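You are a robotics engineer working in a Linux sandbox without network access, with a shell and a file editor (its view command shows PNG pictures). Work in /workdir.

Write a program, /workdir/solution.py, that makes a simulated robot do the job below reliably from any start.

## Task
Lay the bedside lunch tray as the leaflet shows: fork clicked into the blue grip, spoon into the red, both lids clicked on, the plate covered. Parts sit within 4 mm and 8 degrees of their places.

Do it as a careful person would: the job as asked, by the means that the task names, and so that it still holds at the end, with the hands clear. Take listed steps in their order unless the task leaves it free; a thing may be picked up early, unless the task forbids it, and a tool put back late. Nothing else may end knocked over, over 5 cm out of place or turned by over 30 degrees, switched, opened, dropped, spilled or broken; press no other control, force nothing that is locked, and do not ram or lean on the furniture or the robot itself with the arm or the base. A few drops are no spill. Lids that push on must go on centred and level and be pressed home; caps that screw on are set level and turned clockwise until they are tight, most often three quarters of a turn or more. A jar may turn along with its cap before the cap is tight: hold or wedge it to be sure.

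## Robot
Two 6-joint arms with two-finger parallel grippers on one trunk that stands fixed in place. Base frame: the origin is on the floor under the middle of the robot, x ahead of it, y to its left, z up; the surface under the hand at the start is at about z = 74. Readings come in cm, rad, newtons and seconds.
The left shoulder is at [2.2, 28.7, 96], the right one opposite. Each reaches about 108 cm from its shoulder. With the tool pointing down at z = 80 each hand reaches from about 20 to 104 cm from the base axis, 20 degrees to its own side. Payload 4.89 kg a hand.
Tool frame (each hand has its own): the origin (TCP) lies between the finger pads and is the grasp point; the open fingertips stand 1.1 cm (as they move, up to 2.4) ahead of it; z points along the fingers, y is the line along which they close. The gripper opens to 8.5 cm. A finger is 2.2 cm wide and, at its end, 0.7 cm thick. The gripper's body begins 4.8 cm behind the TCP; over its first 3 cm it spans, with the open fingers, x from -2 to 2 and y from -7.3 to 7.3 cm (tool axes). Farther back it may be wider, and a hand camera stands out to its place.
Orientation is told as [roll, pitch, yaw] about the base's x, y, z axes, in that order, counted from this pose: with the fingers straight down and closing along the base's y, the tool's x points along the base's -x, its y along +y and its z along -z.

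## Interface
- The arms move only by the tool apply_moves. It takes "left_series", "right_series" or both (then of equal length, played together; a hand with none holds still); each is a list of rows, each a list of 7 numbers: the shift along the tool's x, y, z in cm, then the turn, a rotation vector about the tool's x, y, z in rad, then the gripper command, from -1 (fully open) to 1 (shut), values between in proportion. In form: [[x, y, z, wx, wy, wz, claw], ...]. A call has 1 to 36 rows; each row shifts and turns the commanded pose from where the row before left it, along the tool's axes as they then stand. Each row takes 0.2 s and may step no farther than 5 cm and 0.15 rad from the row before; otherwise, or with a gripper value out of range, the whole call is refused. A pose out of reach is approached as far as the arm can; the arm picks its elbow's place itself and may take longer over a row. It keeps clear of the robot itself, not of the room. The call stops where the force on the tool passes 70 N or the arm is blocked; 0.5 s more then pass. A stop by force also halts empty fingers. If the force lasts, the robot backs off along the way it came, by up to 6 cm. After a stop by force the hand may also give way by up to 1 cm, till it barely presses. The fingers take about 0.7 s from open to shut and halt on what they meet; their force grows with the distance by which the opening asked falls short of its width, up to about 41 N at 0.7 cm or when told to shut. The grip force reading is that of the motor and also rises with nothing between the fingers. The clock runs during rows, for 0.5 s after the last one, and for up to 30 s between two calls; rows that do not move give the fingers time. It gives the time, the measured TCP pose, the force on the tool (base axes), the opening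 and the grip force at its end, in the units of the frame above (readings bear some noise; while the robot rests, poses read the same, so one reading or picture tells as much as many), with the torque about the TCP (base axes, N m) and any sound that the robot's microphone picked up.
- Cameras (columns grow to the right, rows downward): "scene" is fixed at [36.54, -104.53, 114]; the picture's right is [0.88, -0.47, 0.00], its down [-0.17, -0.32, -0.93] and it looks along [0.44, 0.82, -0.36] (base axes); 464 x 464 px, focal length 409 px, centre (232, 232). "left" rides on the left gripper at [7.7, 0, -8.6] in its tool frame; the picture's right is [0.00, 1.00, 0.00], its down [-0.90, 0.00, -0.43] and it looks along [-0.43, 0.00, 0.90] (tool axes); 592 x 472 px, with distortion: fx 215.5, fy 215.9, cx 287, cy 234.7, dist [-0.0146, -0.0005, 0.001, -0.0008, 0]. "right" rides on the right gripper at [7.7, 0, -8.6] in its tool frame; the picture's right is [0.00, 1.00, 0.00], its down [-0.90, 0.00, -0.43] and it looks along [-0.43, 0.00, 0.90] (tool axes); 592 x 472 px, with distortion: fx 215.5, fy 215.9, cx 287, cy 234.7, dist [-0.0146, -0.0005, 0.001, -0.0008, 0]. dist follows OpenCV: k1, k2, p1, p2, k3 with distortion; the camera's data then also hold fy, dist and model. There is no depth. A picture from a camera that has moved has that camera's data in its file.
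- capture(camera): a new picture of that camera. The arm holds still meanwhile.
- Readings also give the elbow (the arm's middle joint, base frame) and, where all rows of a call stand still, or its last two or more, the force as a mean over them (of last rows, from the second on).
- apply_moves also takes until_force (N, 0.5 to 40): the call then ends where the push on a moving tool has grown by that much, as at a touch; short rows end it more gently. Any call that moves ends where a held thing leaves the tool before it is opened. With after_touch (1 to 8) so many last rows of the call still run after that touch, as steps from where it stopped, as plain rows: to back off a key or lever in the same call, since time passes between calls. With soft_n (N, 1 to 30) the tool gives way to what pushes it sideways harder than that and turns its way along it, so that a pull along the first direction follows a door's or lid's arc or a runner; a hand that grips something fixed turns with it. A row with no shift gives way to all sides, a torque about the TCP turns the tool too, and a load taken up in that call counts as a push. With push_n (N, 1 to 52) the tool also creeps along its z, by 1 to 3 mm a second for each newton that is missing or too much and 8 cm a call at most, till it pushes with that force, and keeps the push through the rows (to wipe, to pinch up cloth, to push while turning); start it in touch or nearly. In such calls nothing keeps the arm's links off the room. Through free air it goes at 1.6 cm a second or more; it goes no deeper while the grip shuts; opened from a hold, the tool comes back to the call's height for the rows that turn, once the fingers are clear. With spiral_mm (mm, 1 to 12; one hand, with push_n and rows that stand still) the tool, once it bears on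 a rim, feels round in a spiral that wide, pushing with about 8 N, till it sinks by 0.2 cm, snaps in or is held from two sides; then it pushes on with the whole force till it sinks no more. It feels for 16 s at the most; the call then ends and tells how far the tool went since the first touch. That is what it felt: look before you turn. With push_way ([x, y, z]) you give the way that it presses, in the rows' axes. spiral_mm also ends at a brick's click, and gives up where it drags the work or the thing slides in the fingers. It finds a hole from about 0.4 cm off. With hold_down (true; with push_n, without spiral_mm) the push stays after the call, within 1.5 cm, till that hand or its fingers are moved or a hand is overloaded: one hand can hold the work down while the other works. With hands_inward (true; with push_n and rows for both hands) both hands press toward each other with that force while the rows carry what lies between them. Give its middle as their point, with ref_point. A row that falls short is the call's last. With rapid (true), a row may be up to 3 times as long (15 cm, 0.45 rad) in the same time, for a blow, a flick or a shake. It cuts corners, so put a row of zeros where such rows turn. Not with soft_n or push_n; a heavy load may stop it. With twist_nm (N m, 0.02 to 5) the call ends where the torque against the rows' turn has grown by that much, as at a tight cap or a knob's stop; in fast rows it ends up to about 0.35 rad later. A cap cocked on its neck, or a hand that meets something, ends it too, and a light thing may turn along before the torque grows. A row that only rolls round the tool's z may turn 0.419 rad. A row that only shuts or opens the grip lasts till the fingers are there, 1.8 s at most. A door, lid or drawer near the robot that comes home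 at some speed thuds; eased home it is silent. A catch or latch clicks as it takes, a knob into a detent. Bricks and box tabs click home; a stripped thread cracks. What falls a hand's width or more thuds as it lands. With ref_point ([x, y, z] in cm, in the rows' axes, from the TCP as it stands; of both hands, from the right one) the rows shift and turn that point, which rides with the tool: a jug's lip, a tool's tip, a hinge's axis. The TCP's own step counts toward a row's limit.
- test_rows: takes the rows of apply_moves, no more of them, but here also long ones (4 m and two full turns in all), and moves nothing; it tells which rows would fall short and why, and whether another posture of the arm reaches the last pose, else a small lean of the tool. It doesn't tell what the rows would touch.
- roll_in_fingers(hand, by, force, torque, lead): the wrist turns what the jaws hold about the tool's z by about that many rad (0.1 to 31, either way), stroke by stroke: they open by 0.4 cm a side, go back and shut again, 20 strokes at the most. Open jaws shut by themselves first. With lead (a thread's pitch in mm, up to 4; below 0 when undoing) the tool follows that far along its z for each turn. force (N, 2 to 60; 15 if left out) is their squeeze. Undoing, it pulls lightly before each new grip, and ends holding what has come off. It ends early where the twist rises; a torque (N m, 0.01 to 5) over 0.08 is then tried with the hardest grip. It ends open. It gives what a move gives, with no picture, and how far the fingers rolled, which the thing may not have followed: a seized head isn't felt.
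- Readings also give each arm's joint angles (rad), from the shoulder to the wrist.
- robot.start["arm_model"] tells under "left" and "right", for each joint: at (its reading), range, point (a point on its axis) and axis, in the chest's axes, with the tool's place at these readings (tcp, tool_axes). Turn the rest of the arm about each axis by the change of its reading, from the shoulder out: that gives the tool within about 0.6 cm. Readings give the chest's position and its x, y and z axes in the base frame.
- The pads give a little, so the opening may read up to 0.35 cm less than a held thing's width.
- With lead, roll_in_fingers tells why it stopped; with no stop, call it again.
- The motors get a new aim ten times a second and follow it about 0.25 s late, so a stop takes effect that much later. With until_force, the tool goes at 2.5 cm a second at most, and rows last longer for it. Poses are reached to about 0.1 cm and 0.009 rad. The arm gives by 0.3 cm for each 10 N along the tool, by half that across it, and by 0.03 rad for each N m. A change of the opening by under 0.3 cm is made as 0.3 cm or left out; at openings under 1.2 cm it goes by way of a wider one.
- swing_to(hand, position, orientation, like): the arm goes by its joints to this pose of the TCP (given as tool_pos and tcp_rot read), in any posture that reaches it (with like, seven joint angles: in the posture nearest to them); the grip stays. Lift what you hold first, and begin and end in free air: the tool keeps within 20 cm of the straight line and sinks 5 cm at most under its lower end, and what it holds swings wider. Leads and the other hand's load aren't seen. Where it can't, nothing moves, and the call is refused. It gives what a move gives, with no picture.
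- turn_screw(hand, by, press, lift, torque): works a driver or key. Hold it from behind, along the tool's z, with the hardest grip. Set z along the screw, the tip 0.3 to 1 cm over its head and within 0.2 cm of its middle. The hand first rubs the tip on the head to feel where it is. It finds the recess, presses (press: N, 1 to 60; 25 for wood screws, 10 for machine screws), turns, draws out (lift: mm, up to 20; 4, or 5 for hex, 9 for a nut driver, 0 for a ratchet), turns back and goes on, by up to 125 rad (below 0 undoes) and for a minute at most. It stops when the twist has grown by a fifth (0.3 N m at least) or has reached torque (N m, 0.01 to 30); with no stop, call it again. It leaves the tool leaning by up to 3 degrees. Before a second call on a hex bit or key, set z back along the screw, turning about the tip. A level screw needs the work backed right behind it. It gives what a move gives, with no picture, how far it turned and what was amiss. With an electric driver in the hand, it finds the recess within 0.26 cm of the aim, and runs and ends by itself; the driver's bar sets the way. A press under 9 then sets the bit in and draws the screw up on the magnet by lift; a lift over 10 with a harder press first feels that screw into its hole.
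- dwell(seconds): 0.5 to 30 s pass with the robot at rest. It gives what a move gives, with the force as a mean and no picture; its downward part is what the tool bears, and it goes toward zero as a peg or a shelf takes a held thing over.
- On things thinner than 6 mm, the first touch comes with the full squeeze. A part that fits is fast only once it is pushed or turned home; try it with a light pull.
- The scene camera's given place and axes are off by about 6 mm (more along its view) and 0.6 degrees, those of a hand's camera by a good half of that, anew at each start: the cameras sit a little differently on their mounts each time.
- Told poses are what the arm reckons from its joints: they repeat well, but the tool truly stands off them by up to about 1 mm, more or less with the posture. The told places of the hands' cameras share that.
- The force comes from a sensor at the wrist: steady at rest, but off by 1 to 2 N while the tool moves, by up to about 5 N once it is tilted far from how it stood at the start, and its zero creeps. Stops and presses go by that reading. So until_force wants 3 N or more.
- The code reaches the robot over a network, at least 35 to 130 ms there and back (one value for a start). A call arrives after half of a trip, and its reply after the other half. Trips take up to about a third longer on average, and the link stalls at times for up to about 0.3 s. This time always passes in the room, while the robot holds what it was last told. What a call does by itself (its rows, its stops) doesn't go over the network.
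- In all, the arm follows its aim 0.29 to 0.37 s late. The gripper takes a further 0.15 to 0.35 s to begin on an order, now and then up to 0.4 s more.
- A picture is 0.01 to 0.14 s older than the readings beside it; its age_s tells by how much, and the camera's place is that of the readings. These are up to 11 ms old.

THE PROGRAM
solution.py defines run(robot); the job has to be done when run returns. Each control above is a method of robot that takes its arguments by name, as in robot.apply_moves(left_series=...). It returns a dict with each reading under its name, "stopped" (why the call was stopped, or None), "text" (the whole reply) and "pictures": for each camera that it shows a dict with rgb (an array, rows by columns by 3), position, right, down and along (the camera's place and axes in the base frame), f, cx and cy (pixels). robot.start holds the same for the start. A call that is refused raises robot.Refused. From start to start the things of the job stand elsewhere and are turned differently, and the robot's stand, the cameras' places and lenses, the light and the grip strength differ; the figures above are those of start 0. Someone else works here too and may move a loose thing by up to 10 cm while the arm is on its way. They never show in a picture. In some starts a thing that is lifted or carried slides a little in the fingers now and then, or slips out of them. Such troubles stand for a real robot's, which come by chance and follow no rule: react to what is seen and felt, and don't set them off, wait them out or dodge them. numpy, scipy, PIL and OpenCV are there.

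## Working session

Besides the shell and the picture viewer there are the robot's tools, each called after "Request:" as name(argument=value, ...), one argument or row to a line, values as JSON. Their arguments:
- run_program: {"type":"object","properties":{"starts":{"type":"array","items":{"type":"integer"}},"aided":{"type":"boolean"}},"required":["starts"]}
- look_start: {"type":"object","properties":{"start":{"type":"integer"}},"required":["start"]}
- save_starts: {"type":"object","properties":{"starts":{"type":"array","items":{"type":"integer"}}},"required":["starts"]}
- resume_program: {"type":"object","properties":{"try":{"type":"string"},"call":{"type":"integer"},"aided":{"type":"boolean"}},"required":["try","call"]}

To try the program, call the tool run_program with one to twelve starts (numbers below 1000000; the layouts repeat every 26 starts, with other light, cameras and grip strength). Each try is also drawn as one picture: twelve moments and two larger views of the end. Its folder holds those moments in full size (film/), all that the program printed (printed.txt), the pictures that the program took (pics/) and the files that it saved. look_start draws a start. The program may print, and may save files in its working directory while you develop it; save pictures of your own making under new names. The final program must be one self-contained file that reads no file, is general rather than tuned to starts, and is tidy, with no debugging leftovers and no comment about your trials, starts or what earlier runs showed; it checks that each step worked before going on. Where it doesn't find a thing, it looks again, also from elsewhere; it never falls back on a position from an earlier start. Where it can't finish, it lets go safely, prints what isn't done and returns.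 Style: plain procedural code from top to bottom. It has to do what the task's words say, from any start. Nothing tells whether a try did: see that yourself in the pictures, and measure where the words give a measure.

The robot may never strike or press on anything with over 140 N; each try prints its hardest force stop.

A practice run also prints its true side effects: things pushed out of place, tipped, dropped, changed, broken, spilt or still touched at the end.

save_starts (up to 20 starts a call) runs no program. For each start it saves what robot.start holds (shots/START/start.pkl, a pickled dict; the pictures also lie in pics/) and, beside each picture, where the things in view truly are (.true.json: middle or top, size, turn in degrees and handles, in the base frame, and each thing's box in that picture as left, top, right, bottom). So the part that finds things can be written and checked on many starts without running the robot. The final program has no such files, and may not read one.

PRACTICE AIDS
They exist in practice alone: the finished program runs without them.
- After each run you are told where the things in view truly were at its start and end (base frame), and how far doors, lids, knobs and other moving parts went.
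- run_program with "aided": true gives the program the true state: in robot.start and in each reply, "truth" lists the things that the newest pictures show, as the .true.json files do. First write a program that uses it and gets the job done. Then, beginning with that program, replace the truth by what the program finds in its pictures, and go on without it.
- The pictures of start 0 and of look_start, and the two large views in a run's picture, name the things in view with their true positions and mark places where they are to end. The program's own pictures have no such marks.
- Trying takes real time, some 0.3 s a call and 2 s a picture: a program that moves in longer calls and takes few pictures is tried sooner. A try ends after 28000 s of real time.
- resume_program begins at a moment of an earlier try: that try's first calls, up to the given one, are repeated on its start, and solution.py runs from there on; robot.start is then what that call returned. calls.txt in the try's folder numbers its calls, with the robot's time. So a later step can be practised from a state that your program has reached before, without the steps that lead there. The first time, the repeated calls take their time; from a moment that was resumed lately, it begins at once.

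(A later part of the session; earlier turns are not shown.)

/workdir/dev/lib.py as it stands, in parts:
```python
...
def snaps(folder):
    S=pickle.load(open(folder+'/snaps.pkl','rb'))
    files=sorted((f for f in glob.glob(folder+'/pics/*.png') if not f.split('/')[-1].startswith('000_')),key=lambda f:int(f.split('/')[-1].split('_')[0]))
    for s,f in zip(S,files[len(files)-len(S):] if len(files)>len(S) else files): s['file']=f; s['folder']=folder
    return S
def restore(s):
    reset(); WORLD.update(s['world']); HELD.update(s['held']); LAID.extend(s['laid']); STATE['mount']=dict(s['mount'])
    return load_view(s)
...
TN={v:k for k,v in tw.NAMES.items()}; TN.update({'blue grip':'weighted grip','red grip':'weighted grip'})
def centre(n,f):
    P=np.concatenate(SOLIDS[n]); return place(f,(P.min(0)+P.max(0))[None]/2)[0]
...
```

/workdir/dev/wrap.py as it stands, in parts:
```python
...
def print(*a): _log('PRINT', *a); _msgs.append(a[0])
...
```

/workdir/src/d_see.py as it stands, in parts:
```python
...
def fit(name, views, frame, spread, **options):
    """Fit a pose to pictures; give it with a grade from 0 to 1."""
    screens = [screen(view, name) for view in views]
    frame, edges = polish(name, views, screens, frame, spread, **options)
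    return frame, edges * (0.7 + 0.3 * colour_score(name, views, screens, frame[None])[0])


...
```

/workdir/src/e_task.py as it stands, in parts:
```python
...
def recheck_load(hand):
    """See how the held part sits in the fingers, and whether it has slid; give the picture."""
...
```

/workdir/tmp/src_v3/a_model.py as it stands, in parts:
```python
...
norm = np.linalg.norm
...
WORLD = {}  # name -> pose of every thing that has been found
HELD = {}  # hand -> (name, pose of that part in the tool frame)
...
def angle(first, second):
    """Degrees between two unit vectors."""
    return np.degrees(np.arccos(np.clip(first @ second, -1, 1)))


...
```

```bash
cd /workdir; sed -n '331,$p' src/e_task.py
```

```text
def let_go(hand):
    """Open the fingers a little and draw them back."""
    name, _ = HELD.pop(hand)
    jaws(hand, GRASPS[name]["width"] + 0.8)
    move(hand, backed_off(tool(hand), 0.5), 1.0)
    jaws(hand, GRASPS[name]["gap"])
    move(hand, backed_off(tool(hand), 0.5))


def put(hand, goal, depth):
    """Lower the held part into its place, feeling for the way in, and let go."""
    name = HELD[hand][0]

    def aim(x, y, z):
        return pose(*WORLD["tray"][:3, :3] @ (x, y, z)) @ goal @ inv(HELD[hand][1])

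    travel(hand, aim(0, 0, depth + 1.5))
    for count, (x, y) in enumerate(NUDGES, 1):
        if gone("tray", recheck_load(hand)):
            raise RuntimeError("the tray is not where it was")
        settle(hand, aim(x, y, depth + 0.5))
        move(hand, aim(x, y, -0.7), 0.2, until_force=3)
        if tool(hand)[2, 3] < aim(x, y, 0.3 if count < len(NUDGES) else 0.9)[2, 3]:
            return let_go(hand)
        move(hand, aim(x, y, depth + 1.2), 1.0)
    raise RuntimeError("the %s does not go into its place" % name)


def put_back(hand):
    """Set the held part down where it was taken, or else where it is."""
    try:
        travel(hand, pose(z=2.0) @ STATE["origin"] @ inv(HELD[hand][1]))
    finally:
        if hand in HELD:
            move(hand, pose(z=TABLE - tool(hand)[2, 3]) @ tool(hand), 0.3, until_force=3)
            let_go(hand)


def stopovers(name):
    """Places for a part that no single grasp takes to its goal, likeliest first."""
    if name in CRADLES:
        yield goal_of(name) @ HOLE[2], STEPS[name][2]
    spots = np.array([(x, y, TABLE) for x in range(-6, 30, 3) for y in range(-48, 49, 3)]) + WORLD["tray"][:3, 3] * [1, 0, 0]
    room = norm(np.concatenate(SOLIDS[name]) - middle(name), axis=1).max() + 1.5
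    around_spots = spots[:, None] + np.concatenate([ring(radius, 0.1) for radius in np.linspace(0, room, 6)])
    spots = spots[headroom(relief("left", skip=[name])[2:3], around_spots)[0] > 0]
    spots = spots[np.argsort(norm(spots - (WORLD[name] + goal_of(name))[:3, 3] / 2, axis=1))]
    upright = [way for way in postures(name) if way[2, 2] > 0.9 and name != "card"]
    lying = [pose(yaw=yaw) @ postures(name)[-1] for yaw in range(0, 360, 45) if name in TOPPLING]
    for ways in (upright[::len(upright) // 4 + 1], lying):
        for spot in spots[:36:9]:
            for way in ways:
                yield pose(*spot) @ way, 0.3


def make_takeable(name):
    """Where no grasp suits both a part's present pose and its goal, set it down elsewhere first."""
    if plan(name, WORLD[name], goal_of(name)) is None:
        for stop, depth in stopovers(name):
            if plan(name, WORLD[name], stop) is not None and plan(name, stop, goal_of(name)) is not None:
                hand, end = take(name, lambda: stop)
                lift(hand)
                put(hand, end, depth)
                recheck(name, photograph(hand))
                return park(hand)


def hold_tray(hand, clear_of):
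    """Press the tray onto the table with closed fingertips, out of the other hand's way."""
    maps = relief(hand, extra=clear_of)
    spots = np.array([(u, v, FLOOR + 1.0) for u in range(-16, 17, 2) for v in range(-9, 6, 2)])
    ways = [pose(yaw=yaw * SIDE[hand], pitch=-lean) @ DOWN @ pose(z=-tip_ahead(0))
            for yaw in (-90, -60, -30) for lean in (20, 30, 40)]
    tools = np.array([pose(*tip) @ way for tip in place(WORLD["tray"], spots) for way in ways])
    costs = approach_strain(hand, pose(z=-0.5) @ tools, 0.0, maps)
    costs += 0.1 * norm(tools[:, :2, 3] - tool(OTHER[hand])[:2, 3], axis=1)
    if not np.isfinite(costs.min()):
        raise RuntimeError("no room to hold the tray")
    end = tools[costs.argmin()]
    jaws(hand, 0.0)
    travel(hand, backed_off(end))
    move(hand, end)
    if not move(hand, pose(z=-1.4) @ end, 0.2, until_force=4):
        raise RuntimeError("the tray is not felt")
    send(hand, np.zeros((5, 6)), push_n=30, push_way=[float(k) for k in -end[2, :3]], hold_down=True)


def push_till_click(hand, way, most):
    """Push in small steps along a direction; tell whether it clicked before the force got that high."""
    rest, clicks = np.array(STATE["reading"][hand + "_wrist_force"]), STATE["clicks"]
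    row = np.r_[0.12 * way @ tool(hand)[:3, :3], 0, 0, 0]
    for _ in range(30):
        send(hand, [row])
        force = (rest - STATE["reading"][hand + "_wrist_force"]) @ way
        if STATE["clicks"] > clicks or force > most:
            break
    send(hand, [-row * force / 6])
    return STATE["clicks"] > clicks


def thread(hand, name):
    """Bring the held cutlery's handle into the mouth of its grip and slide it in till it meets the catch."""
    grip, _, depth = STEPS[name]

    def aim(x, y, z):
        return goal_of(name) @ pose(x, y, z) @ inv(HELD[hand][1])

    travel(hand, aim(0, depth + 1.5, 1.0))
    hold_tray(OTHER[hand], arm_pieces(hand, aim(0, 0, 0)))
    for x, z in NUDGES:
        recheck(grip, recheck_load(hand))
        settle(hand, aim(x, depth + 0.6, 1.5 * z))
        move(hand, aim(x, 0.5, 1.5 * z), 0.3, until_force=4)
        if distance(tool(hand), aim(0, 0, 0)) < 2.0:
            return
        move(hand, aim(x, depth + 1.2, 1.5 * z), 0.5)
    raise RuntimeError("the %s does not go into its grip" % name)


def insert(name):
    """Click a piece of cutlery into its grip while the other hand holds the tray."""
    x, y, z = (inv(goal_of(name)) @ WORLD[name])[:3, 3]
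    started = np.hypot(x, z) < 0.7 and -1 < y < 3.5 and angle(WORLD[name][:3, 1], goal_of(name)[:3, 1]) < 12
    if not started:
        make_takeable(name)
    hand, _ = take(name, lambda: WORLD[name] if started else goal_of(name))
    if started:
        hold_tray(OTHER[hand], arm_pieces(hand, tool(hand)))
    else:
        lift(hand)
        thread(hand, name)
    clicked = push_till_click(hand, -goal_of(name)[:3, 1], 28)
    let_go(hand)
    move(OTHER[hand], pose(z=2.0) @ backed_off(tool(OTHER[hand])))
    view = photograph(hand)
    recheck(STEPS[name][0], view)
    if not clicked:
        raise RuntimeError("the %s did not click into its grip" % name)
    WORLD[name] = goal_of(name)


def press_lid(name):
    """Press a lid home with a fingertip on either side of its knob or spout."""
    height, drop = LIDS[name]
    width = 3.4
    turns = (0, 180) if name == "spout lid" else range(0, 360, 15)
    tools = np.array([WORLD[name] @ pose(z=height + 0.4, yaw=90 + yaw) @ DOWN @ pose(z=-tip_ahead(width)) for yaw in turns])
    for hand in sorted(SIDE, key=lambda side: distance(tool(side), WORLD[name])):
        costs = approach_strain(hand, tools, width, relief(hand, skip=[name]))
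        if np.isfinite(costs.min()):
            break
        park(hand)
    else:
        raise RuntimeError("the %s cannot be reached" % name)
    end = tools[costs.argmin()]
    park(OTHER[hand])
    jaws(hand, width)
    travel(hand, pose(z=4.0) @ end)
    settle(hand, end)
    clicked = push_till_click(hand, np.array([0, 0, -1.0]), 52)
    move(hand, backed_off(end), 1.0)
    if not clicked:
        raise RuntimeError("the %s did not click on" % name)
    WORLD[name] = WORLD[name] @ pose(z=-drop)


def lay(name, again):
    """Do one step of the leaflet; on a later attempt, first see where things have got to."""
    for hand in list(HELD):
        put_back(hand)
    if again or name not in WORLD:
        search(name)
    if again:
        inspect()
    for hand in SIDE:
        park(hand)
    if name in CUTLERY:
        return insert(name)
    if misplaced(name) > 0.9 or name in LIDS and again > 2:
        make_takeable(name)
        hand, end = take(name, lambda: goal_of(name))
        lift(hand)
        put(hand, end, STEPS[name][2])
        recheck(name, photograph(hand))
        if misplaced(name) > 0.8:
            raise RuntimeError("the %s is not quite in its place" % name)
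    if name in LIDS:
        press_lid(name)


def attempt(step, *arguments):
    """Run a step and tell whether it worked."""
    try:
        step(*arguments)
    except RuntimeError as problem:
        print("%.0f s: %s" % (STATE["reading"]["t"], problem))
        return False
    return True


def lay_all(tries):
    """Work through the steps that are still to do, each as soon as what it rests on is laid."""
    while True:
        due = [name for name, (base, _, _) in STEPS.items()
               if name not in LAID and base in LAID + ["tray"] and tries[name] < 8]
        if not due:
            return
        tries[due[0]] += 1
        if attempt(lay, due[0], tries[due[0]] - 1):
            LAID.append(due[0])
            if due[0] == CUTLERY[-1]:
                attempt(inspect)


def run(robot):
    begin(robot)
    if attempt(survey) or attempt(survey):
        tries = dict.fromkeys(STEPS, 0)
        for _ in range(3):
            lay_all(tries)
            for hand in list(HELD):
                attempt(put_back, hand)
            laid = len(LAID)
            if attempt(inspect) and len(LAID) == laid:
                break
    for hand in SIDE:
        attempt(park, hand)
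    left_over = [name for name in STEPS if name not in LAID or misplaced(name) > 1]
    print("not done: " + ", ".join(left_over) if left_over else "the tray is laid")
```

```bash
cd /workdir/dev; ls; cat lib.py; cat t_ld.py; cat t_ldall.py; cat wrap.py; cat inj.py; cat ed.py
```

```text
ba.py
base0.py
base1.py
build.sh
carve.py
carve2.py
carve3.py
cases.py
colstat.py
e30.py
e31.py
e32.py
e33.py
e34.py
ed.py
fake.py
fit0.py
fit1.py
fitfing.py
geo.py
inj.py
judge.py
layouts.py
lib.py
meas.py
mk_search.py
ortho.py
ortho2.py
plantest.py
pr.sh
t_c1.py
t_c2.py
t_c3.py
t_c4.py
t_c5.py
t_cal.py
t_cal2.py
t_cal3.py
t_cardv.py
t_cf.py
t_col.py
t_cover.py
t_dry.py
t_err.py
t_find.py
t_gone.py
t_grade.py
t_grade2.py
t_grade3.py
t_ld.py
t_ld2.py
t_ldall.py
t_leaf.py
t_list.py
t_mem.py
t_moved.py
t_moved2.py
t_old.py
t_pl2.py
t_plan1.py
t_prof.py
t_put.py
t_putloc.py
t_rest.py
t_rim.py
t_search.py
t_show.py
t_slide.py
t_surv.py
t_tray.py
t_x.py
t_yaw.py
tw.py
view.py
wrap.py
import sys,time,glob,pickle,os; os.environ['OMP_NUM_THREADS']='1'; sys.path[:0]=['/workdir','/workdir/dev']
import tw
exec(compile(''.join(open(f'/workdir/src/{n}.py').read() for n in('a_model','b_plan','c_move','d_see','e_task')),'SRC','exec'))
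np.set_printoptions(suppress=True,linewidth=200,precision=3)
class Rep:
    def capture(s,camera): return dict(pictures={camera:s.p})
def reset():
    STATE.clear(); WORLD.clear(); HELD.clear(); LAID.clear()
    STATE.update(robot=Rep(),tried=[],claw={},shoulder={h:np.array([6,42.*s,96]) for h,s in SIDE.items()},mount={h:np.eye(4) for h in SIDE})
def view_of(snap):
    p,t,l,h=snap[:4]; STATE['robot'].p=p; STATE['reading']=l; v=photograph(h); v['rgb']=p['rgb']; v['truth']=t; return v
def snaps(folder):
    S=pickle.load(open(folder+'/snaps.pkl','rb'))
    files=sorted((f for f in glob.glob(folder+'/pics/*.png') if not f.split('/')[-1].startswith('000_')),key=lambda f:int(f.split('/')[-1].split('_')[0]))
    for s,f in zip(S,files[len(files)-len(S):] if len(files)>len(S) else files): s['file']=f; s['folder']=folder
    return S
def restore(s):
    reset(); WORLD.update(s['world']); HELD.update(s['held']); LAID.extend(s['laid']); STATE['mount']=dict(s['mount'])
    return load_view(s)
def load_view(s):
    p=dict(s['pic']); p['rgb']=cv2.imread(s['file'])[:,:,::-1].copy()
    v=view_of((p,s['truth'],s['reading'],s['hand'])); v['id']=s['id']; return v
def draw(v,items,scale=2,box=None,gain=1.3,hidden=None,text=None):
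    im=np.clip(cv2.resize(v['rgb'][:,:,::-1],None,fx=scale,fy=scale,interpolation=cv2.INTER_CUBIC)*gain,0,255).astype(np.uint8); allp=[]
    if hidden is not None: im[cv2.resize(hidden,None,fx=scale,fy=scale,interpolation=0)>900,0]=160
    for n,f in items:
        P=sample(outline(n,f,v)+(RIDGES if n=='tray' else []),spacing_for(n,60))[0]; uv=project(v,place(f,P)); allp.append(uv)
        for x,y in ((uv+.5)*scale-.5).round().astype(int):
            if 0<=x<im.shape[1] and 0<=y<im.shape[0]: cv2.circle(im,(int(x),int(y)),1,(0,255,0),-1)
    if box:
        c=np.clip(np.median(allp[0],0)*scale,box//2,[im.shape[1]-box//2,im.shape[0]-box//2]).astype(int); im=im[c[1]-box//2:c[1]+box//2,c[0]-box//2:c[0]+box//2].copy()
    if text: cv2.putText(im,text,(4,14),0,.45,(0,255,255))
    return im
from view import grid
def wrap(a,p=360): return (a+p/2)%p-p/2
TN={v:k for k,v in tw.NAMES.items()}; TN.update({'blue grip':'weighted grip','red grip':'weighted grip'})
def centre(n,f):
    P=np.concatenate(SOLIDS[n]); return place(f,(P.min(0)+P.max(0))[None]/2)[0]
def drawm(v,n,f,scale=3,box=520,text=''):
    hid=screen(v,n); im=draw(v,[],scale); P,found,across,w,off=match(n,v,hid,f,sample(outline(n,f,v),spacing_for(n,50)),.05,False); U=project(v,place(f,P))
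    for p,o,ww in zip(U,off,w): cv2.circle(im,tuple(((p+.5)*scale-.5).round().astype(int)),2,(0,255,0) if ww*np.exp(-.5*o*o)>.45 else (0,0,255),-1)
    c=np.clip(project(v,centre(n,f)[None])[0]*scale,box//2,[im.shape[1]-box//2,im.shape[0]-box//2]).astype(int); im=im[c[1]-box//2:c[1]+box//2,c[0]-box//2:c[0]+box//2].copy()
    cv2.putText(im,text,(4,14),0,.5,(0,255,255)); return im
"""python t_ld.py run:id,id ... : redo recheck_load and draw"""
from lib import *
TN={v:k for k,v in tw.NAMES.items()}; TN.update({'blue grip':'weighted grip','red grip':'weighted grip'})
def centre(n,f):
    P=np.concatenate(SOLIDS[n]); return place(f,(P.min(0)+P.max(0))[None]/2)[0]
ims=[]
for a in sys.argv[1:]:
    d,ids=a.split(':'); S={s['id']:s for s in snaps('../runs/'+d)}
    for i in map(int,ids.split(',')):
        s=S[i]; v=restore(s); n=s['held'][s['hand']][0]; b=WORLD[n]; recheck_load(s['hand']); f=WORLD[n]
        t=min([t for t in s['truth'] if t['name']==TN[n]],key=lambda t:norm(t['centre']-centre(n,f)))
        print(d,i,n,'before',(centre(n,b)-t['centre']).round(2),'after',(centre(n,f)-t['centre']).round(2),'tilt %.0f %.0f/%d'%(angle(b[:3,2],(0,0,1)),angle(f[:3,2],(0,0,1)),t['tilt']),'g %.2f'%fit(n,[v],f,(.01,)*6)[1])
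        ims.append(draw(v,[(n,f)],2,380,text='%s %d'%(d[-7:],i)))
grid(ims,3)
from lib import *
TN={v:k for k,v in tw.NAMES.items()}; TN.update({'blue grip':'weighted grip','red grip':'weighted grip'})
def centre(n,f):
    P=np.concatenate(SOLIDS[n]); return place(f,(P.min(0)+P.max(0))[None]/2)[0]
R={}
for d in sorted(sum((glob.glob('../runs/'+a) for a in sys.argv[1:]),[])):
    if not os.path.exists(d+'/snaps.pkl'): continue
    for s in snaps(d):
        if not s['tag'].startswith('recheck_load') or not s['held']: continue
        v=restore(s); n=s['held'][s['hand']][0]; b=WORLD[n]; T=[t for t in s['truth'] if t['name']==TN[n]]
        if not T: continue
        t=min(T,key=lambda t:norm(t['centre']-centre(n,b)))
        try: recheck_load(s['hand'])
        except RuntimeError: pass
        f=WORLD[n]; e=norm(centre(n,f)-t['centre']); e0=norm(centre(n,b)-t['centre']); g=fit(n,[v],f,(.01,)*6,windows=(.05,))[1]
        R.setdefault(n,[]).append((e0,e,g))
        if e>.45 or g<.36: print(d[8:],s['id'],n,'e %.2f -> %.2f g %.2f tilt %.0f/%d'%(e0,e,g,angle(f[:3,1 if n in CUTLERY else 2],(0,0,1)),t['tilt']))
for n,r in R.items():
    r=np.array(r); print(n,len(r),'err before',np.percentile(r[:,0],(50,90)).round(2),'after',np.percentile(r[:,1],(50,90)).round(2),'grade',np.percentile(r[:,2],(0,10,50)).round(2))


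# ---- development logging
import pickle as _pk, time as _tm, traceback as _tb, inspect as _ins, warnings as _wn, random as _rd
_wn.simplefilter('ignore')
np.set_printoptions(suppress=True, precision=2, linewidth=200)
_L = open('log.txt', 'w'); _S = []; _depth = [0]; _T = {}; _done = set(); _msgs = []
_INJECT = globals().get('_INJECT', {})
def _log(*a): _L.write(' '.join(map(str, ('%6.1f' % STATE.get('reading', {}).get('t', 0), '  ' * _depth[0]) + a)) + '\n'); _L.flush()
_print = print
def print(*a): _log('PRINT', *a); _msgs.append(a[0])
_TN = {'tray': 'bedside tray', 'plate': 'lipped plate', 'cover': 'plate cover', 'bowl': 'pea soup bowl', 'bowl lid': 'soup bowl lid', 'holder': 'two-handled holder', 'pot': 'peach dessert pot', 'cup': 'tablet cup', 'beaker': 'feeding beaker', 'card': 'diet card', 'spout lid': 'spout lid', 'fork': 'short fork', 'spoon': 'short spoon', 'blue grip': 'weighted grip', 'red grip': 'weighted grip'}
def _cmp(n):
    T = [t for t in (STATE['robot'].last or {}).get('truth') or [] if t['name'] == _TN.get(n)]
    if not T or n not in WORLD: return ''
    P = np.concatenate(SOLIDS[n]); c = place(WORLD[n], (P.min(0) + P.max(0))[None] / 2)[0]
    t = min(T, key=lambda t: norm(c - t['centre']))
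    return 'ERR %s %s tilt %.0f/%s yaw %.0f/%s' % (n, c - t['centre'], angle(WORLD[n][:3, 1 if n in CUTLERY else 2], (0, 0, 1)), t['tilt'], heading(WORLD[n]), t['yaw'])
def _fmt(x):
    if isinstance(x, np.ndarray) and x.shape == (4, 4):
        return '<%.2f %.2f %.2f|%.0f %.0f %.0f>' % (*x[:3, 3], *Rotation.from_matrix(x[:3, :3]).as_euler('ZYX', degrees=True))
    if isinstance(x, (tuple, list)): return '(' + ', '.join(_fmt(y) for y in x[:4]) + (' ..' if len(x) > 4 else '') + ')'
    if isinstance(x, dict): return 'v%s' % x.get('id')
    if isinstance(x, (float, np.floating)): return '%.2f' % x
    return 'f' if callable(x) else str(x)[:60]
def _wrap(n, head):
    f = globals()[n]
    def g(*a, **k):
        if head: _log('>', n, _fmt(a))
        _depth[0] += 1; t0 = _tm.process_time()
        try: r = f(*a, **k)
        except Exception as e:
            _depth[0] -= 1; _log('!', n, repr(e)); raise
        _depth[0] -= 1
        if n == 'fit' and _ins.currentframe().f_back.f_code.co_name == 'find' or n == 'gone' and not r: return r
        e = _cmp(a[0]) if n in ('recheck', 'search') else _cmp(HELD[a[0]][0]) if n == 'recheck_load' else _cmp('tray') if n in ('inspect', 'survey') else ''
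        if not head or r is not None or e: _log('=', n, _fmt(a[:1]) if not head else '', '->', _fmt(r), e, '%.0fs' % (_tm.process_time() - t0) if _tm.process_time() - t0 > 5 else '')
        return r
    globals()[n] = g
class _Robot:
    def __init__(s, r): s.r = r; s.start = r.start; s.n = 0; s.last = None; s.Refused = r.Refused
    def capture(s, camera):
        s.n += 1; r = s.r.capture(camera=camera); s.last = r
        return r
    def apply_moves(s, **k):
        s.n += 1; h = 'left' if 'left_series' in k else 'right'; rows = k[h + '_series']
        if h in HELD and len(rows) > 6 and HELD[h][0] not in _done and 'travel' in [f.function for f in _ins.stack(0)]:
            n = HELD[h][0]; _done.add(n)
            if _rd.random() < _INJECT.get(n, 0):
                i = _rd.randrange(0, len(rows) - 4); rows = [list(x) for x in rows[:i + 4]]; k[h + '_series'] = rows
                for x in rows[i:]: x[6] = max(-1, 1 - (GRASPS[n]['width'] + 2.0) / 4.25)
                _log('INJECT', n, i)
        r = s.r.apply_moves(**k); extra = ' '.join('%s=%s' % (a[:5], b) for a, b in k.items() if 'series' not in a and 'way' not in a)
        _log('.%d' % s.n, h[0], len(rows), extra, np.array(r[h + '_tool_pos']), 'F', np.array(r[h + '_wrist_force']), 'w', r[h + '_grip_width'], 'g', r[h + '_grip_force'], r.get('heard') or '', (r['stopped'] or '').split(': ', 1)[-1][:45], '' if r['stopped'] or 'short' not in r['text'] and 'meet' not in r['text'] else r['text'][:300].replace('\n', ' '))
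        return r
_photo = photograph
def photograph(hand):
    v = _photo(hand); R = STATE['robot']; v['id'] = R.n; fr = _ins.stack(0)
    tag = '/'.join('%s:%s' % (f.function, f.frame.f_locals.get('name', '')) for f in fr[1:] if f.function not in ('g', 'run') and f.frame.f_globals is globals())
    _S.append(dict(id=R.n, hand=hand, tag=tag, line=fr[1].lineno, pic={k: x for k, x in R.last['pictures'][hand].items() if k != 'rgb'}, truth=R.last.get('truth'),
                   reading={k: x for k, x in STATE['reading'].items() if k not in ('pictures', 'arm_model', 'truth', 'text')}, world=dict(WORLD), held=dict(HELD), laid=list(LAID), mount=dict(STATE['mount']),
                   claw=dict(STATE['claw']), origin=STATE.get('origin')))
    _log('photo', R.n, hand, tag.split('/')[0])
    return v
for _n in ('lay', 'take', 'put', 'thread', 'hold_tray', 'press_lid', 'search', 'survey', 'push_till_click', 'put_back', 'inspect'):
    if _n in globals(): _wrap(_n, True)
for _n in ('plan', 'fit', 'find', 'recheck', 'recheck_load', 'gone', 'right_way_round', 'misplaced'): _wrap(_n, False)
_run = run
def run(robot):
    try: _run(_Robot(robot))
    except Exception as e:
        _log(_tb.format_exc()); _print('CRASH', repr(e))
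    finally:
        _pk.dump(_S, open('snaps.pkl', 'wb')); _print(len(_msgs) - 1, 'problems;', *_msgs[-1:], 'cpu %.0f' % _tm.process_time())
_INJECT = dict.fromkeys(STEPS, 0.3); _INJECT.update(dict.fromkeys(("blue grip", "red grip", "fork", "spoon", "card", "beaker"), 0.5))
A,B,C,D,E=['/workdir/src/%s.py'%n for n in('a_model','b_plan','c_move','d_see','e_task')]
def sub(f,a,b,n=1):
    s=open(f).read(); assert a in s,(f,a); open(f,'w').write(s.replace(a,b,n))
def between(f,a,b,new):
    s=open(f).read(); i=s.index(a); j=s.index(b,i+1) if b else len(s); open(f,'w').write(s[:i]+new+s[j:])
```

```bash
cd /workdir/dev; cat t_tray.py; cat judge.py; ls ../runs | tail -30; free -m; nproc; df -h /workdir | tail -1
```

```text
from lib import *
d='../runs/'+sys.argv[1]; S=snaps(d)[-4:]; restore(S[0]); V=[load_view(s) for s in S]
t=[t for s in S for t in s['truth'] if t['name']=='bedside tray'][0]; f0=WORLD['tray']
f,g=fit('tray',V,f0,(0.5, 0.5, 0, 0, 0, 0.03), windows=WIDE); print(f0[:2,3]-t['centre'][:2],f[:2,3]-t['centre'][:2],g)
ims=[]
for v in V:
    hid=screen(v,'tray'); im=draw(v,[],2,hidden=hid)
    for model,r,c in((sample(LINES['tray'],spacing_for('tray',90)),False,(0,255,0)),(sample(RIDGES,.6),True,(255,0,255))):
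        P,found,across,w,off=match(v,hid,f0,model,.3,r)
        for p,q,ww in zip(project(v,place(f0,P)),found,w):
            cv2.circle(im,tuple((p*2+.5).round().astype(int)),1,c,-1)
            if ww>.3: cv2.circle(im,tuple((q*2+.5).round().astype(int)),1,(0,0,255),-1)
    ims.append(im[:760,92:1092])
grid(ims[:int(sys.argv[2])],2)
from lib import *
# end state from the last truth of each thing
Z={'plate':76.3,'bowl':77.05,'holder':77.2,'pot':76.9,'cup':76.2,'card':77.2,'cover':79.85,'beaker':79.7,'bowl lid':80.2,'spout lid':85.0,'fork':76.7,'spoon':76.5}
UV={'plate':RINGS['plate'],'cover':RINGS['plate'],'bowl':RINGS['bowl'],'bowl lid':RINGS['bowl'],'holder':RINGS['holder'],'beaker':RINGS['holder'],'spout lid':RINGS['holder'],'pot':RINGS['pot'],'cup':RINGS['cup'],'card':(-14.5,10),'fork':(1.8,-0.85),'spoon':(6.6,-1.15)}
def judge(T):
    tr=T['bedside tray']; F=pose(*tr['centre'][:2],74,tr['yaw']); out=[]
    for k,t in T.items():
        n=tw.NAMES.get(k)
        if n not in UV: continue
        u=place(inv(F),np.array([t['centre']]))[0]; e=u[:2]-UV[n][:2]; dz=t['centre'][2]-Z[n]; dy=wrap(t['yaw']-tr['yaw']+180*(n in CUTLERY),GRASPS[n]['period']) if GRASPS[n]['period']>10 else 0
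        tl=t['tilt']-90*(n in CUTLERY)
        out.append('%s%s(%.2f %.2f %.1f%s%s)'%('!!' if norm(e)>.35 or abs(dz)>.15 or abs(dy)>5 or abs(tl)>4 else '',n,*e,dz,' y%d'%dy if dy else '',' t%d'%tl if tl else ''))
    return ' '.join(out)
for d in sorted(sum((glob.glob('../runs/'+a) for a in sys.argv[1:]),[])):
    T={}
    for s in snaps(d):
        for t in s['truth'] or []: T[t['name']]=t
    print(d[8:],judge(T))
019_start11
019_start2
019_start3
019_start4
019_start5
019_start6
019_start7
019_start8
019_start9
020_start0
020_start1
020_start4
021_start0
021_start10
021_start2
021_start3
021_start5
021_start6
022_start111
022_start112
022_start113
022_start114
022_start115
022_start116
022_start117
022_start118
022_start119
022_start120
022_start121
022_start122
               total        used        free      shared  buff/cache   available
Mem:            3984         312        3346          13         555        3672
Swap:              0           0           0
2
/dev/vda        252G  4.3G   77G   6% /
```

```bash
cd /workdir/dev; python t_ld.py 022_start118:239,241,245,249,253 022_start121:681,687,742 2>&1 | tail -20; grep -n -E "lay \(card" ../runs/022_start118/log.txt | head; awk '/> lay \(card, 0/{p=1} p{print; n++} n>75{exit}' ../runs/022_start118/log.txt | cut -c1-200
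```

```text
022_start118 239 card before [-0.02  0.04  0.01] after [ 0.27  0.1  -0.51] tilt 0 4/0 g 0.70
022_start118 241 card before [-0.14 -0.    0.03] after [-0.05  0.02  0.02] tilt 0 2/0 g 0.63
022_start118 245 card before [ 0.06  0.05 -0.38] after [ 0.26  0.11 -0.35] tilt 0 6/7 g 0.70
022_start118 249 card before [-0.01 -0.02 -0.43] after [ 0.16  0.08 -0.19] tilt 0 12/12 g 0.70
022_start118 253 card before [-0.12 -0.11 -0.49] after [ 1.14  0.03 -0.86] tilt 0 11/16 g 0.70
022_start121 681 card before [-0.01 -0.06  1.47] after [ 0.23 -0.09 -0.03] tilt 0 6/2 g 0.64
022_start121 687 card before [ 0.25 -0.07 -0.42] after [ 0.4  -0.04 -0.39] tilt 0 5/7 g 0.64
022_start121 742 card before [ 0.43 -0.12 -0.46] after [ 0.43 -0.13 -0.46] tilt 0 0/3 g 0.69
483: 464.7  > lay (card, 0)
561: 518.1  > lay (card, 1)
 464.7  > lay (card, 0)
 464.7    .226 r 14  [ 46.18 -49.98 103.14] F [0.8 0.3 0.5] w 5.83 g 0.2   
 468.6    = misplaced (card) -> 96.89  
 468.6    = plan (card) -> (left, <-0.00 -0.00 4.07|-90 0 180>, 0.00, <54.12 -10.62 74.70|-84 0 0>)  
 468.6    > take (card, f)
 468.6      = plan (card) -> (left, <-0.00 -0.00 4.07|-90 0 180>, 0.00, <54.12 -10.62 74.70|-84 0 0>)  
 468.6      .227 l 15  [ 72.27   1.   101.85] F [-0.1 -0.5  0.3] w 7.05 g 0.2   
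 473.1      photo 228 left look_at:
 473.1        = fit (holder) -> (<85.67 -19.71 74.00|85 0 0>, 0.55)  
 473.1        = fit (fork) -> (<64.00 6.83 76.34|96 0 -0>, 0.60)  
 473.1        = fit (cup) -> (<53.52 -2.41 74.68|15 -0 -0>, 0.74)  
 473.1        = fit (spout lid) -> (<57.62 -21.59 74.00|-95 0 0>, 0.62)  
 473.1        = fit (tray) -> (<62.69 4.77 74.00|96 0 0>, 0.73)  
 473.1        = fit (bowl) -> (<68.18 -23.30 74.00|0 0 0>, 0.74)  
 473.1      .229 l 2  [ 72.27   1.   101.87] F [-0.4 -0.4  0.3] w 7.63 g 0.0   
 474.9      .230 l 7  [85.1  12.65 86.36] F [ 0.  -0.6  0.7] w 7.63 g 0.0   
 477.1      photo 231 left take:card
 477.1        = fit (card) -> (<85.04 12.66 74.80|-82 0 0>, 0.76)  
 477.1        = find (card) -> (<85.04 12.66 74.80|-82 0 0>, 0.76)  
 477.1      = recheck (card) -> 0.06 ERR card [-0.06 -0.04  0.  ] tilt 0/0 yaw -82/-82.0 
 477.1      .232 l 2  [85.09 12.62 84.92] F [ 0.  -0.6  0.6] w 7.63 g 0.0   
 478.5      .233 l 2  [85.04 12.69 84.9 ] F [ 0.  -0.6  0.4] w 7.63 g 0.1   
 479.6      photo 234 left take:card
 479.6        = fit (card) -> (<85.03 12.64 74.80|-82 0 0>, 0.73)  
 479.6        = find (card) -> (<85.03 12.64 74.80|-82 0 0>, 0.73)  
 479.6      = recheck (card) -> 0.03 ERR card [-0.07 -0.06  0.  ] tilt 0/0 yaw -82/-82.0 
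 479.6      .235 l 11 until=4 [85.01 12.55 78.82] F [ 0.  -0.5  0.4] w 7.63 g 0.1   
 483.1      .236 l 2  [85.05 12.63 78.83] F [-0.1 -0.6  0.4] w 7.63 g 0.0   
 484.2      .237 l 2  [85.05 12.62 78.84] F [-0.2 -0.2  0.4] w 6.0 g 18.9   
 485.9    = take  -> (left, <54.12 -10.62 74.70|-84 0 0>)  
 485.9    .238 l 4  [85.08 12.63 81.35] F [ 0.  -0.6 -0.6] w 6.0 g 18.3   
 487.5      photo 239 left recheck_load:
 487.5      = fit (card) -> (<84.92 12.58 77.31|-82 -0 -0>, 0.65)  
 487.5      = fit (card) -> (<84.17 12.54 76.59|-82 0 -27>, 0.58)  
 487.5    = recheck_load (left) -> v239 ERR card [-0.16 -0.02  0.01] tilt 0/0 yaw -82/-82.0 
 487.5    > put (left, <54.12 -10.62 74.70|-84 0 0>, 1.20)
 487.5      .240 l 23  [ 54.19 -10.46  81.47] F [ 0.4 -0.4  0.2] w 6.0 g 18.0   
 493.1        photo 241 left recheck_load:
 493.1        = fit (card) -> (<54.24 -10.47 77.43|-84 -0 2>, 0.62)  
 493.1        = fit (card) -> (<54.03 -10.52 77.01|-85 -1 -6>, 0.73)  
 493.1      = recheck_load (left) -> v241 ERR card [ 0.1   0.03 -0.41] tilt 6/0 yaw -85/-84.0 
 493.1      .242 l 2  [ 53.79 -10.68  80.89] F [ 0.  -0.5  0.4] w 6.0 g 18.0   
 494.4      .243 l 13 until=3 [ 53.76 -10.68  79.78] F [-0.9 -0.6  0.8] w 6.0 g 18.1  the force on the tool changed by as much as w 
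 496.6      .244 l 3  [ 53.82 -10.6   81.57] F [ 0.  -0.8 -0.2] w 6.0 g 18.1   
 497.9        photo 245 left recheck_load:
 497.9        = fit (card) -> (<53.81 -10.65 77.10|-85 -0 -5>, 0.72)  
 497.9        = fit (card) -> (<54.10 -10.48 76.64|-84 1 -10>, 0.66)  
 497.9      = recheck_load (left) -> v245 ERR card [-0.09 -0.01 -0.41] tilt 5/7 yaw -85/-83.0 
 497.9        = fit (tray) -> (<62.71 4.80 74.00|95 0 0>, 0.74)  
 497.9      .246 l 2  [ 53.76 -10.65  80.87] F [ 0.  -0.3  0.6] w 6.0 g 18.8   
 499.2      .247 l 13 until=3 [ 53.74 -10.64  79.94] F [ 0.4 -0.3  1.4] w 6.0 g 17.8  the force on the tool changed by as much as w 
 501.2      .248 l 3  [ 53.74 -10.64  81.53] F [ 0.  -0.5 -0.4] w 6.0 g 17.8   
 502.6        photo 249 left recheck_load:
 502.6        = fit (card) -> (<53.76 -10.71 77.06|-85 -0 -5>, 0.66)  
 502.6        = fit (card) -> (<53.70 -10.72 77.11|-85 -0 -4>, 0.67)  
 502.6      = recheck_load (left) -> v249 ERR card [-0.14 -0.08 -0.45] tilt 5/12 yaw -85/-83.0 
 502.6        = fit (tray) -> (<62.74 4.78 74.00|95 0 0>, 0.69)  
 502.6      .250 l 2  [ 53.62 -10.59  80.89] F [ 0.3 -0.4  0.6] w 6.0 g 18.0   
 503.9      .251 l 13 until=3 [ 53.68 -10.64  79.92] F [ 0.6 -0.5  1.8] w 6.0 g 18.2  the force on the tool changed by as much as w 
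 506.0      .252 l 3  [ 53.6  -10.58  81.56] F [ 0.  -0.4 -0.2] w 6.0 g 17.7   
 507.4        photo 253 left recheck_load:
 507.4        = fit (card) -> (<53.58 -10.72 77.09|-85 -1 -6>, 0.58)  
 507.4        = fit (card) -> (<53.64 -10.68 76.99|-85 -1 -9>, 0.57)  
 507.4      = recheck_load (left) -> v253 ERR card [-0.27 -0.18 -0.52] tilt 6/16 yaw -85/-83.0 
 507.4        = fit (tray) -> (<62.71 4.80 74.00|95 0 0>, 0.63)  
 507.4      .254 l 2  [ 53.81 -10.51  80.86] F [0.5 0.  0.8] w 6.0 g 18.1   
 508.6      .255 l 13 until=3 [ 53.9  -10.61  78.78] F [0.9 0.2 0.5] w 6.0 g 18.3  the force on the tool changed by as much as w 
 512.0      .256 l 2  [ 53.84 -10.61  78.81] F [0.4 0.1 0.7] w 6.79 g 0.1   
 513.5      .257 l 5  [ 53.19 -10.78  82.45] F [ 0.  -0.2  0.2] w 6.79 g 0.1   
 515.2      .258 l 2  [ 53.18 -10.78  82.46] F [ 0.2 -0.1  0.3] w 7.6 g 0.1   
 516.8      .259 l 3  [ 52.54 -10.95  86.02] F [0.4 0.1 0.6] w 7.6 g 0.0   
 518.1    photo 260 left lay:card
 518.1      = fit (card) -> (<53.72 -10.53 74.33|-82 0 0>, 0.36)  
 518.1      = find (card) -> (<53.72 -10.49 74.33|-82 0 0>, 0.37)  
 518.1    = recheck (card) -> 0.75 ERR card [-0.98 -0.03  0.73] tilt 0/90 yaw -82/-83.0 
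 518.1    = misplaced (card) -> 1.21  
```

View /workdir/tmp/a.png

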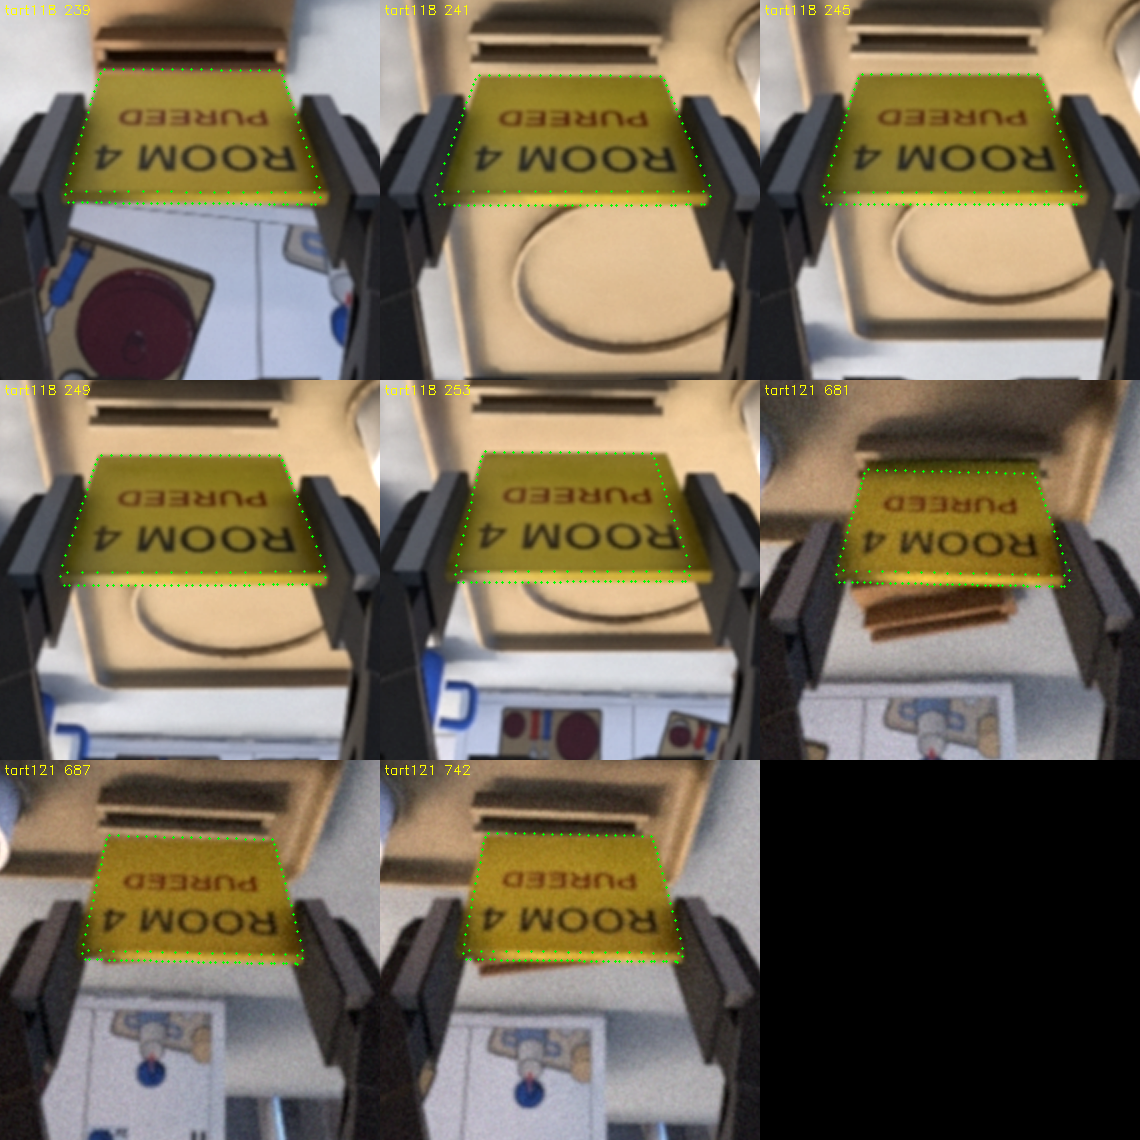

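```bash
cd /workdir/dev; cat > t_ld3.py <<'EOF'
from lib import *
import lib
_screen=screen
names=sys.argv[1].split(',')
def scr(view,name):
    if name in [p for p,_ in HELD.values()] and UN[0]:
        view=dict(view,hands=[])
    return _screen(view,name)
UN=[0]
lib.screen=scr
R={}
for d in sorted(sum((glob.glob('../runs/'+a) for a in sys.argv[2:]),[])):
    if not os.path.exists(d+'/snaps.pkl'): continue
    for s in snaps(d):
        if not s['tag'].startswith('recheck_load') or not s['held']: continue
        n=s['held'][s['hand']][0]
        if n not in names: continue
        T=[t for t in s['truth'] if t['name']==TN[n]]
        if not T: continue
        out=[]
        for UN[0] in (0,1):
            v=restore(s); b=WORLD[n]; t=min(T,key=lambda t:norm(t['centre']-centre(n,b)))
            recheck_load(s['hand']); f=WORLD[n]; e=centre(n,f)-t['centre']; g=fit(n,[v],f,(.01,)*6,windows=(.05,))[1]
            out.append('%s tilt %2.0f g %.2f'%(e.round(2),angle(f[:3,2],(0,0,1)),g)); R.setdefault((n,UN[0]),[]).append((norm(e),g))
        if n=='card': print(d[8:],s['id'],'e0 %.2f'%norm(centre(n,b)-t['centre']),'true tilt',t['tilt'],*out,sep=' | ')
for k,r in sorted(R.items()): r=np.array(r); print(k,len(r),np.percentile(r[:,0],(50,90,100)).round(2),np.percentile(r[:,1],(0,10,50)).round(2))
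EOF
python t_ld3.py "card,pot,cup,beaker,holder,spout lid,blue grip,red grip" '022_*' '021_*' 2>&1 | tail -70
```

```text
021_start3 | 748 | e0 0.17 | true tilt | 0 | [-0.13  0.04  0.01] tilt  2 g 0.80 | [-0.13  0.05  0.01] tilt  2 g 0.70
021_start3 | 750 | e0 0.12 | true tilt | 2 | [-0.1   0.01  0.01] tilt  1 g 0.79 | [-0.1   0.04  0.01] tilt  1 g 0.71
021_start5 | 449 | e0 0.11 | true tilt | 0 | [-0.08 -0.02 -0.06] tilt  2 g 0.75 | [-0.08 -0.02 -0.06] tilt  2 g 0.69
021_start5 | 491 | e0 0.05 | true tilt | 0 | [-0.01 -0.04 -0.02] tilt  0 g 0.81 | [-0.01 -0.05 -0.02] tilt  0 g 0.81
021_start5 | 493 | e0 0.08 | true tilt | 0 | [-0.05  0.01 -0.02] tilt  0 g 0.80 | [-0.05  0.   -0.02] tilt  0 g 0.79
021_start6 | 435 | e0 0.10 | true tilt | 0 | [-0.04  0.   -0.03] tilt  2 g 0.75 | [-0.04  0.02 -0.03] tilt  2 g 0.69
022_start111 | 244 | e0 0.10 | true tilt | 0 | [-0.07 -0.07  0.01] tilt  1 g 0.75 | [-0.07 -0.05  0.01] tilt  1 g 0.71
022_start111 | 246 | e0 0.13 | true tilt | 1 | [-0.08 -0.03 -0.01] tilt  0 g 0.76 | [-0.08 -0.01 -0.01] tilt  0 g 0.72
022_start114 | 243 | e0 0.17 | true tilt | 0 | [ 0.26  0.11 -0.  ] tilt  0 g 0.67 | [ 0.26  0.19 -0.01] tilt  1 g 0.72
022_start114 | 245 | e0 0.28 | true tilt | 0 | [0.23 0.2  0.02] tilt  0 g 0.63 | [0.22 0.23 0.02] tilt  1 g 0.66
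022_start114 | 249 | e0 0.30 | true tilt | 0 | [0.21 0.23 0.05] tilt  0 g 0.64 | [0.21 0.24 0.05] tilt  1 g 0.66
022_start114 | 255 | e0 0.27 | true tilt | 0 | [0.17 0.2  0.06] tilt  1 g 0.65 | [0.18 0.2  0.07] tilt  1 g 0.67
022_start114 | 261 | e0 0.24 | true tilt | 1 | [0.14 0.21 0.  ] tilt  1 g 0.61 | [0.15 0.21 0.01] tilt  1 g 0.64
022_start114 | 265 | e0 0.30 | true tilt | 1 | [0.21 0.18 0.05] tilt  1 g 0.61 | [0.21 0.18 0.05] tilt  0 g 0.66
022_start114 | 271 | e0 0.30 | true tilt | 1 | [0.21 0.21 0.06] tilt  1 g 0.64 | [0.22 0.2  0.06] tilt  1 g 0.67
022_start114 | 277 | e0 0.26 | true tilt | 1 | [ 0.1   0.21 -0.06] tilt  2 g 0.60 | [ 0.12  0.23 -0.04] tilt  1 g 0.63
022_start114 | 281 | e0 0.31 | true tilt | 1 | [0.17 0.26 0.  ] tilt  1 g 0.65 | [0.18 0.24 0.01] tilt  1 g 0.66
022_start114 | 285 | e0 0.24 | true tilt | 1 | [ 0.13  0.16 -0.01] tilt  2 g 0.61 | [ 0.14  0.17 -0.01] tilt  1 g 0.61
022_start114 | 289 | e0 0.35 | true tilt | 2 | [0.23 0.23 0.05] tilt  1 g 0.68 | [0.24 0.2  0.06] tilt  1 g 0.68
022_start114 | 295 | e0 0.25 | true tilt | 1 | [0.18 0.18 0.01] tilt  1 g 0.64 | [0.19 0.17 0.01] tilt  1 g 0.66
022_start114 | 299 | e0 0.27 | true tilt | 2 | [ 0.14  0.18 -0.  ] tilt  3 g 0.61 | [0.17 0.19 0.02] tilt  1 g 0.64
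022_start118 | 239 | e0 0.04 | true tilt | 0 | [ 0.27  0.1  -0.51] tilt  4 g 0.70 | [-0.16  0.06  0.01] tilt  1 g 0.54
022_start118 | 241 | e0 0.14 | true tilt | 0 | [-0.05  0.02  0.02] tilt  2 g 0.63 | [-0.05  0.06  0.02] tilt  2 g 0.57
022_start118 | 245 | e0 0.39 | true tilt | 7 | [ 0.26  0.11 -0.35] tilt  6 g 0.69 | [ 0.26  0.09 -0.35] tilt  6 g 0.67
022_start118 | 249 | e0 0.43 | true tilt | 12 | [ 0.16  0.08 -0.19] tilt 12 g 0.70 | [ 0.15  0.08 -0.18] tilt 12 g 0.75
022_start118 | 253 | e0 0.52 | true tilt | 16 | [ 1.14  0.03 -0.86] tilt 11 g 0.71 | [ 1.27  0.01 -0.95] tilt 10 g 0.65
022_start118 | 301 | e0 0.05 | true tilt | 90 | [0.02 0.05 0.  ] tilt 89 g 0.78 | [0.02 0.06 0.  ] tilt 89 g 0.74
022_start118 | 303 | e0 0.07 | true tilt | 1 | [ 0.08  0.09 -0.1 ] tilt  1 g 0.75 | [ 0.08  0.09 -0.1 ] tilt  1 g 0.75
022_start119 | 237 | e0 0.09 | true tilt | 0 | [ 0.01 -0.12 -0.02] tilt  3 g 0.65 | [-0.   -0.09 -0.01] tilt  3 g 0.62
022_start119 | 239 | e0 0.06 | true tilt | 3 | [ 0.01 -0.05  0.06] tilt  0 g 0.71 | [ 0.01 -0.02  0.06] tilt  0 g 0.65
022_start119 | 245 | e0 0.13 | true tilt | 3 | [ 0.01 -0.12  0.01] tilt  0 g 0.70 | [ 0.01 -0.11  0.01] tilt  0 g 0.65
022_start120 | 237 | e0 0.15 | true tilt | 0 | [0.09 0.14 0.01] tilt  1 g 0.74 | [0.09 0.15 0.01] tilt  1 g 0.70
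022_start120 | 239 | e0 0.12 | true tilt | 2 | [ 0.1   0.09 -0.04] tilt  1 g 0.73 | [ 0.11  0.1  -0.04] tilt  1 g 0.69
022_start121 | 239 | e0 0.07 | true tilt | 0 | [-0.06 -0.13 -0.02] tilt  1 g 0.61 | [-0.05 -0.16 -0.02] tilt  1 g 0.59
022_start121 | 241 | e0 0.14 | true tilt | 2 | [-0.07 -0.06  0.04] tilt  1 g 0.61 | [-0.06 -0.09  0.04] tilt  1 g 0.58
022_start121 | 246 | e0 0.15 | true tilt | 1 | [-0.06 -0.13  0.06] tilt  1 g 0.61 | [-0.06 -0.15  0.06] tilt  1 g 0.59
022_start121 | 681 | e0 1.47 | true tilt | 2 | [ 0.23 -0.09 -0.03] tilt  6 g 0.64 | [ 0.34 -0.13 -0.15] tilt  5 g 0.62
022_start121 | 683 | e0 0.23 | true tilt | 7 | [ 0.19 -0.09 -0.33] tilt  9 g 0.74 | [ 0.19 -0.11 -0.32] tilt  9 g 0.75
022_start121 | 687 | e0 0.49 | true tilt | 7 | [ 0.4  -0.04 -0.39] tilt  5 g 0.64 | [ 0.4  -0.05 -0.39] tilt  5 g 0.64
022_start121 | 691 | e0 0.54 | true tilt | 6 | [ 0.48 -0.06 -0.37] tilt  5 g 0.68 | [ 0.48 -0.05 -0.37] tilt  5 g 0.68
022_start121 | 697 | e0 0.54 | true tilt | 5 | [ 0.46 -0.04 -0.4 ] tilt  3 g 0.66 | [ 0.46 -0.04 -0.4 ] tilt  3 g 0.66
022_start121 | 703 | e0 0.55 | true tilt | 6 | [ 0.44 -0.09 -0.41] tilt  3 g 0.69 | [ 0.44 -0.09 -0.41] tilt  3 g 0.67
022_start121 | 707 | e0 0.59 | true tilt | 3 | [ 0.38 -0.11 -0.44] tilt  0 g 0.71 | [ 0.38 -0.11 -0.44] tilt  0 g 0.69
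022_start121 | 712 | e0 0.53 | true tilt | 2 | [ 0.38 -0.12 -0.38] tilt  0 g 0.71 | [ 0.38 -0.12 -0.38] tilt  1 g 0.68
022_start121 | 718 | e0 0.56 | true tilt | 3 | [ 0.34 -0.1  -0.4 ] tilt  1 g 0.69 | [ 0.34 -0.11 -0.4 ] tilt  1 g 0.67
022_start121 | 722 | e0 0.60 | true tilt | 3 | [ 0.46 -0.06 -0.42] tilt  0 g 0.71 | [ 0.46 -0.06 -0.42] tilt  0 g 0.69
022_start121 | 728 | e0 0.60 | true tilt | 3 | [ 0.44 -0.08 -0.38] tilt  1 g 0.68 | [ 0.43 -0.09 -0.38] tilt  1 g 0.67
022_start121 | 732 | e0 0.65 | true tilt | 3 | [ 0.5  -0.07 -0.43] tilt  0 g 0.70 | [ 0.5  -0.07 -0.43] tilt  0 g 0.69
022_start121 | 737 | e0 0.54 | true tilt | 2 | [ 0.39 -0.01 -0.36] tilt  0 g 0.69 | [ 0.39 -0.01 -0.36] tilt  0 g 0.68
022_start121 | 742 | e0 0.64 | true tilt | 3 | [ 0.43 -0.13 -0.46] tilt  0 g 0.69 | [ 0.43 -0.13 -0.46] tilt  0 g 0.67
022_start121 | 868 | e0 0.66 | true tilt | 114 | [ 0.23 -0.15 -0.19] tilt 103 g 0.48 | [ 0.13 -0.18 -0.14] tilt 108 g 0.57
022_start122 | 244 | e0 0.10 | true tilt | 0 | [-0.05  0.08  0.01] tilt  1 g 0.74 | [-0.04  0.09  0.01] tilt  1 g 0.70
022_start122 | 246 | e0 0.07 | true tilt | 1 | [ 0.03  0.04 -0.07] tilt  0 g 0.74 | [ 0.04  0.05 -0.07] tilt  0 g 0.71
022_start122 | 250 | e0 0.09 | true tilt | 1 | [ 0.01  0.08 -0.05] tilt  1 g 0.75 | [ 0.01  0.09 -0.05] tilt  1 g 0.74
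('beaker', 0) 39 [0.14 0.44 0.48] [0.56 0.57 0.66]
('beaker', 1) 39 [0.14 0.44 0.47] [0.53 0.53 0.68]
('blue grip', 0) 30 [0.14 0.26 0.31] [0.62 0.69 0.79]
('blue grip', 1) 30 [0.13 0.27 0.32] [0.64 0.68 0.78]
('card', 0) 74 [0.17 0.59 1.43] [0.48 0.61 0.71]
('card', 1) 74 [0.17 0.59 1.59] [0.54 0.61 0.67]
('cup', 0) 142 [0.12 0.21 0.25] [0.42 0.6  0.65]
('cup', 1) 142 [0.12 0.21 0.26] [0.45 0.62 0.65]
('holder', 0) 32 [0.12 0.18 2.29] [0.11 0.48 0.57]
('holder', 1) 32 [0.13 0.19 2.29] [0.13 0.51 0.6 ]
('pot', 0) 54 [0.11 0.57 0.73] [0.37 0.48 0.62]
('pot', 1) 54 [0.12 0.6  0.83] [0.36 0.45 0.59]
('red grip', 0) 30 [0.17 0.25 0.32] [0.53 0.55 0.75]
('red grip', 1) 30 [0.17 0.25 0.31] [0.45 0.58 0.71]
('spout lid', 0) 27 [0.1  0.17 0.21] [0.24 0.4  0.57]
('spout lid', 1) 27 [0.11 0.17 0.2 ] [0.34 0.41 0.57]
```

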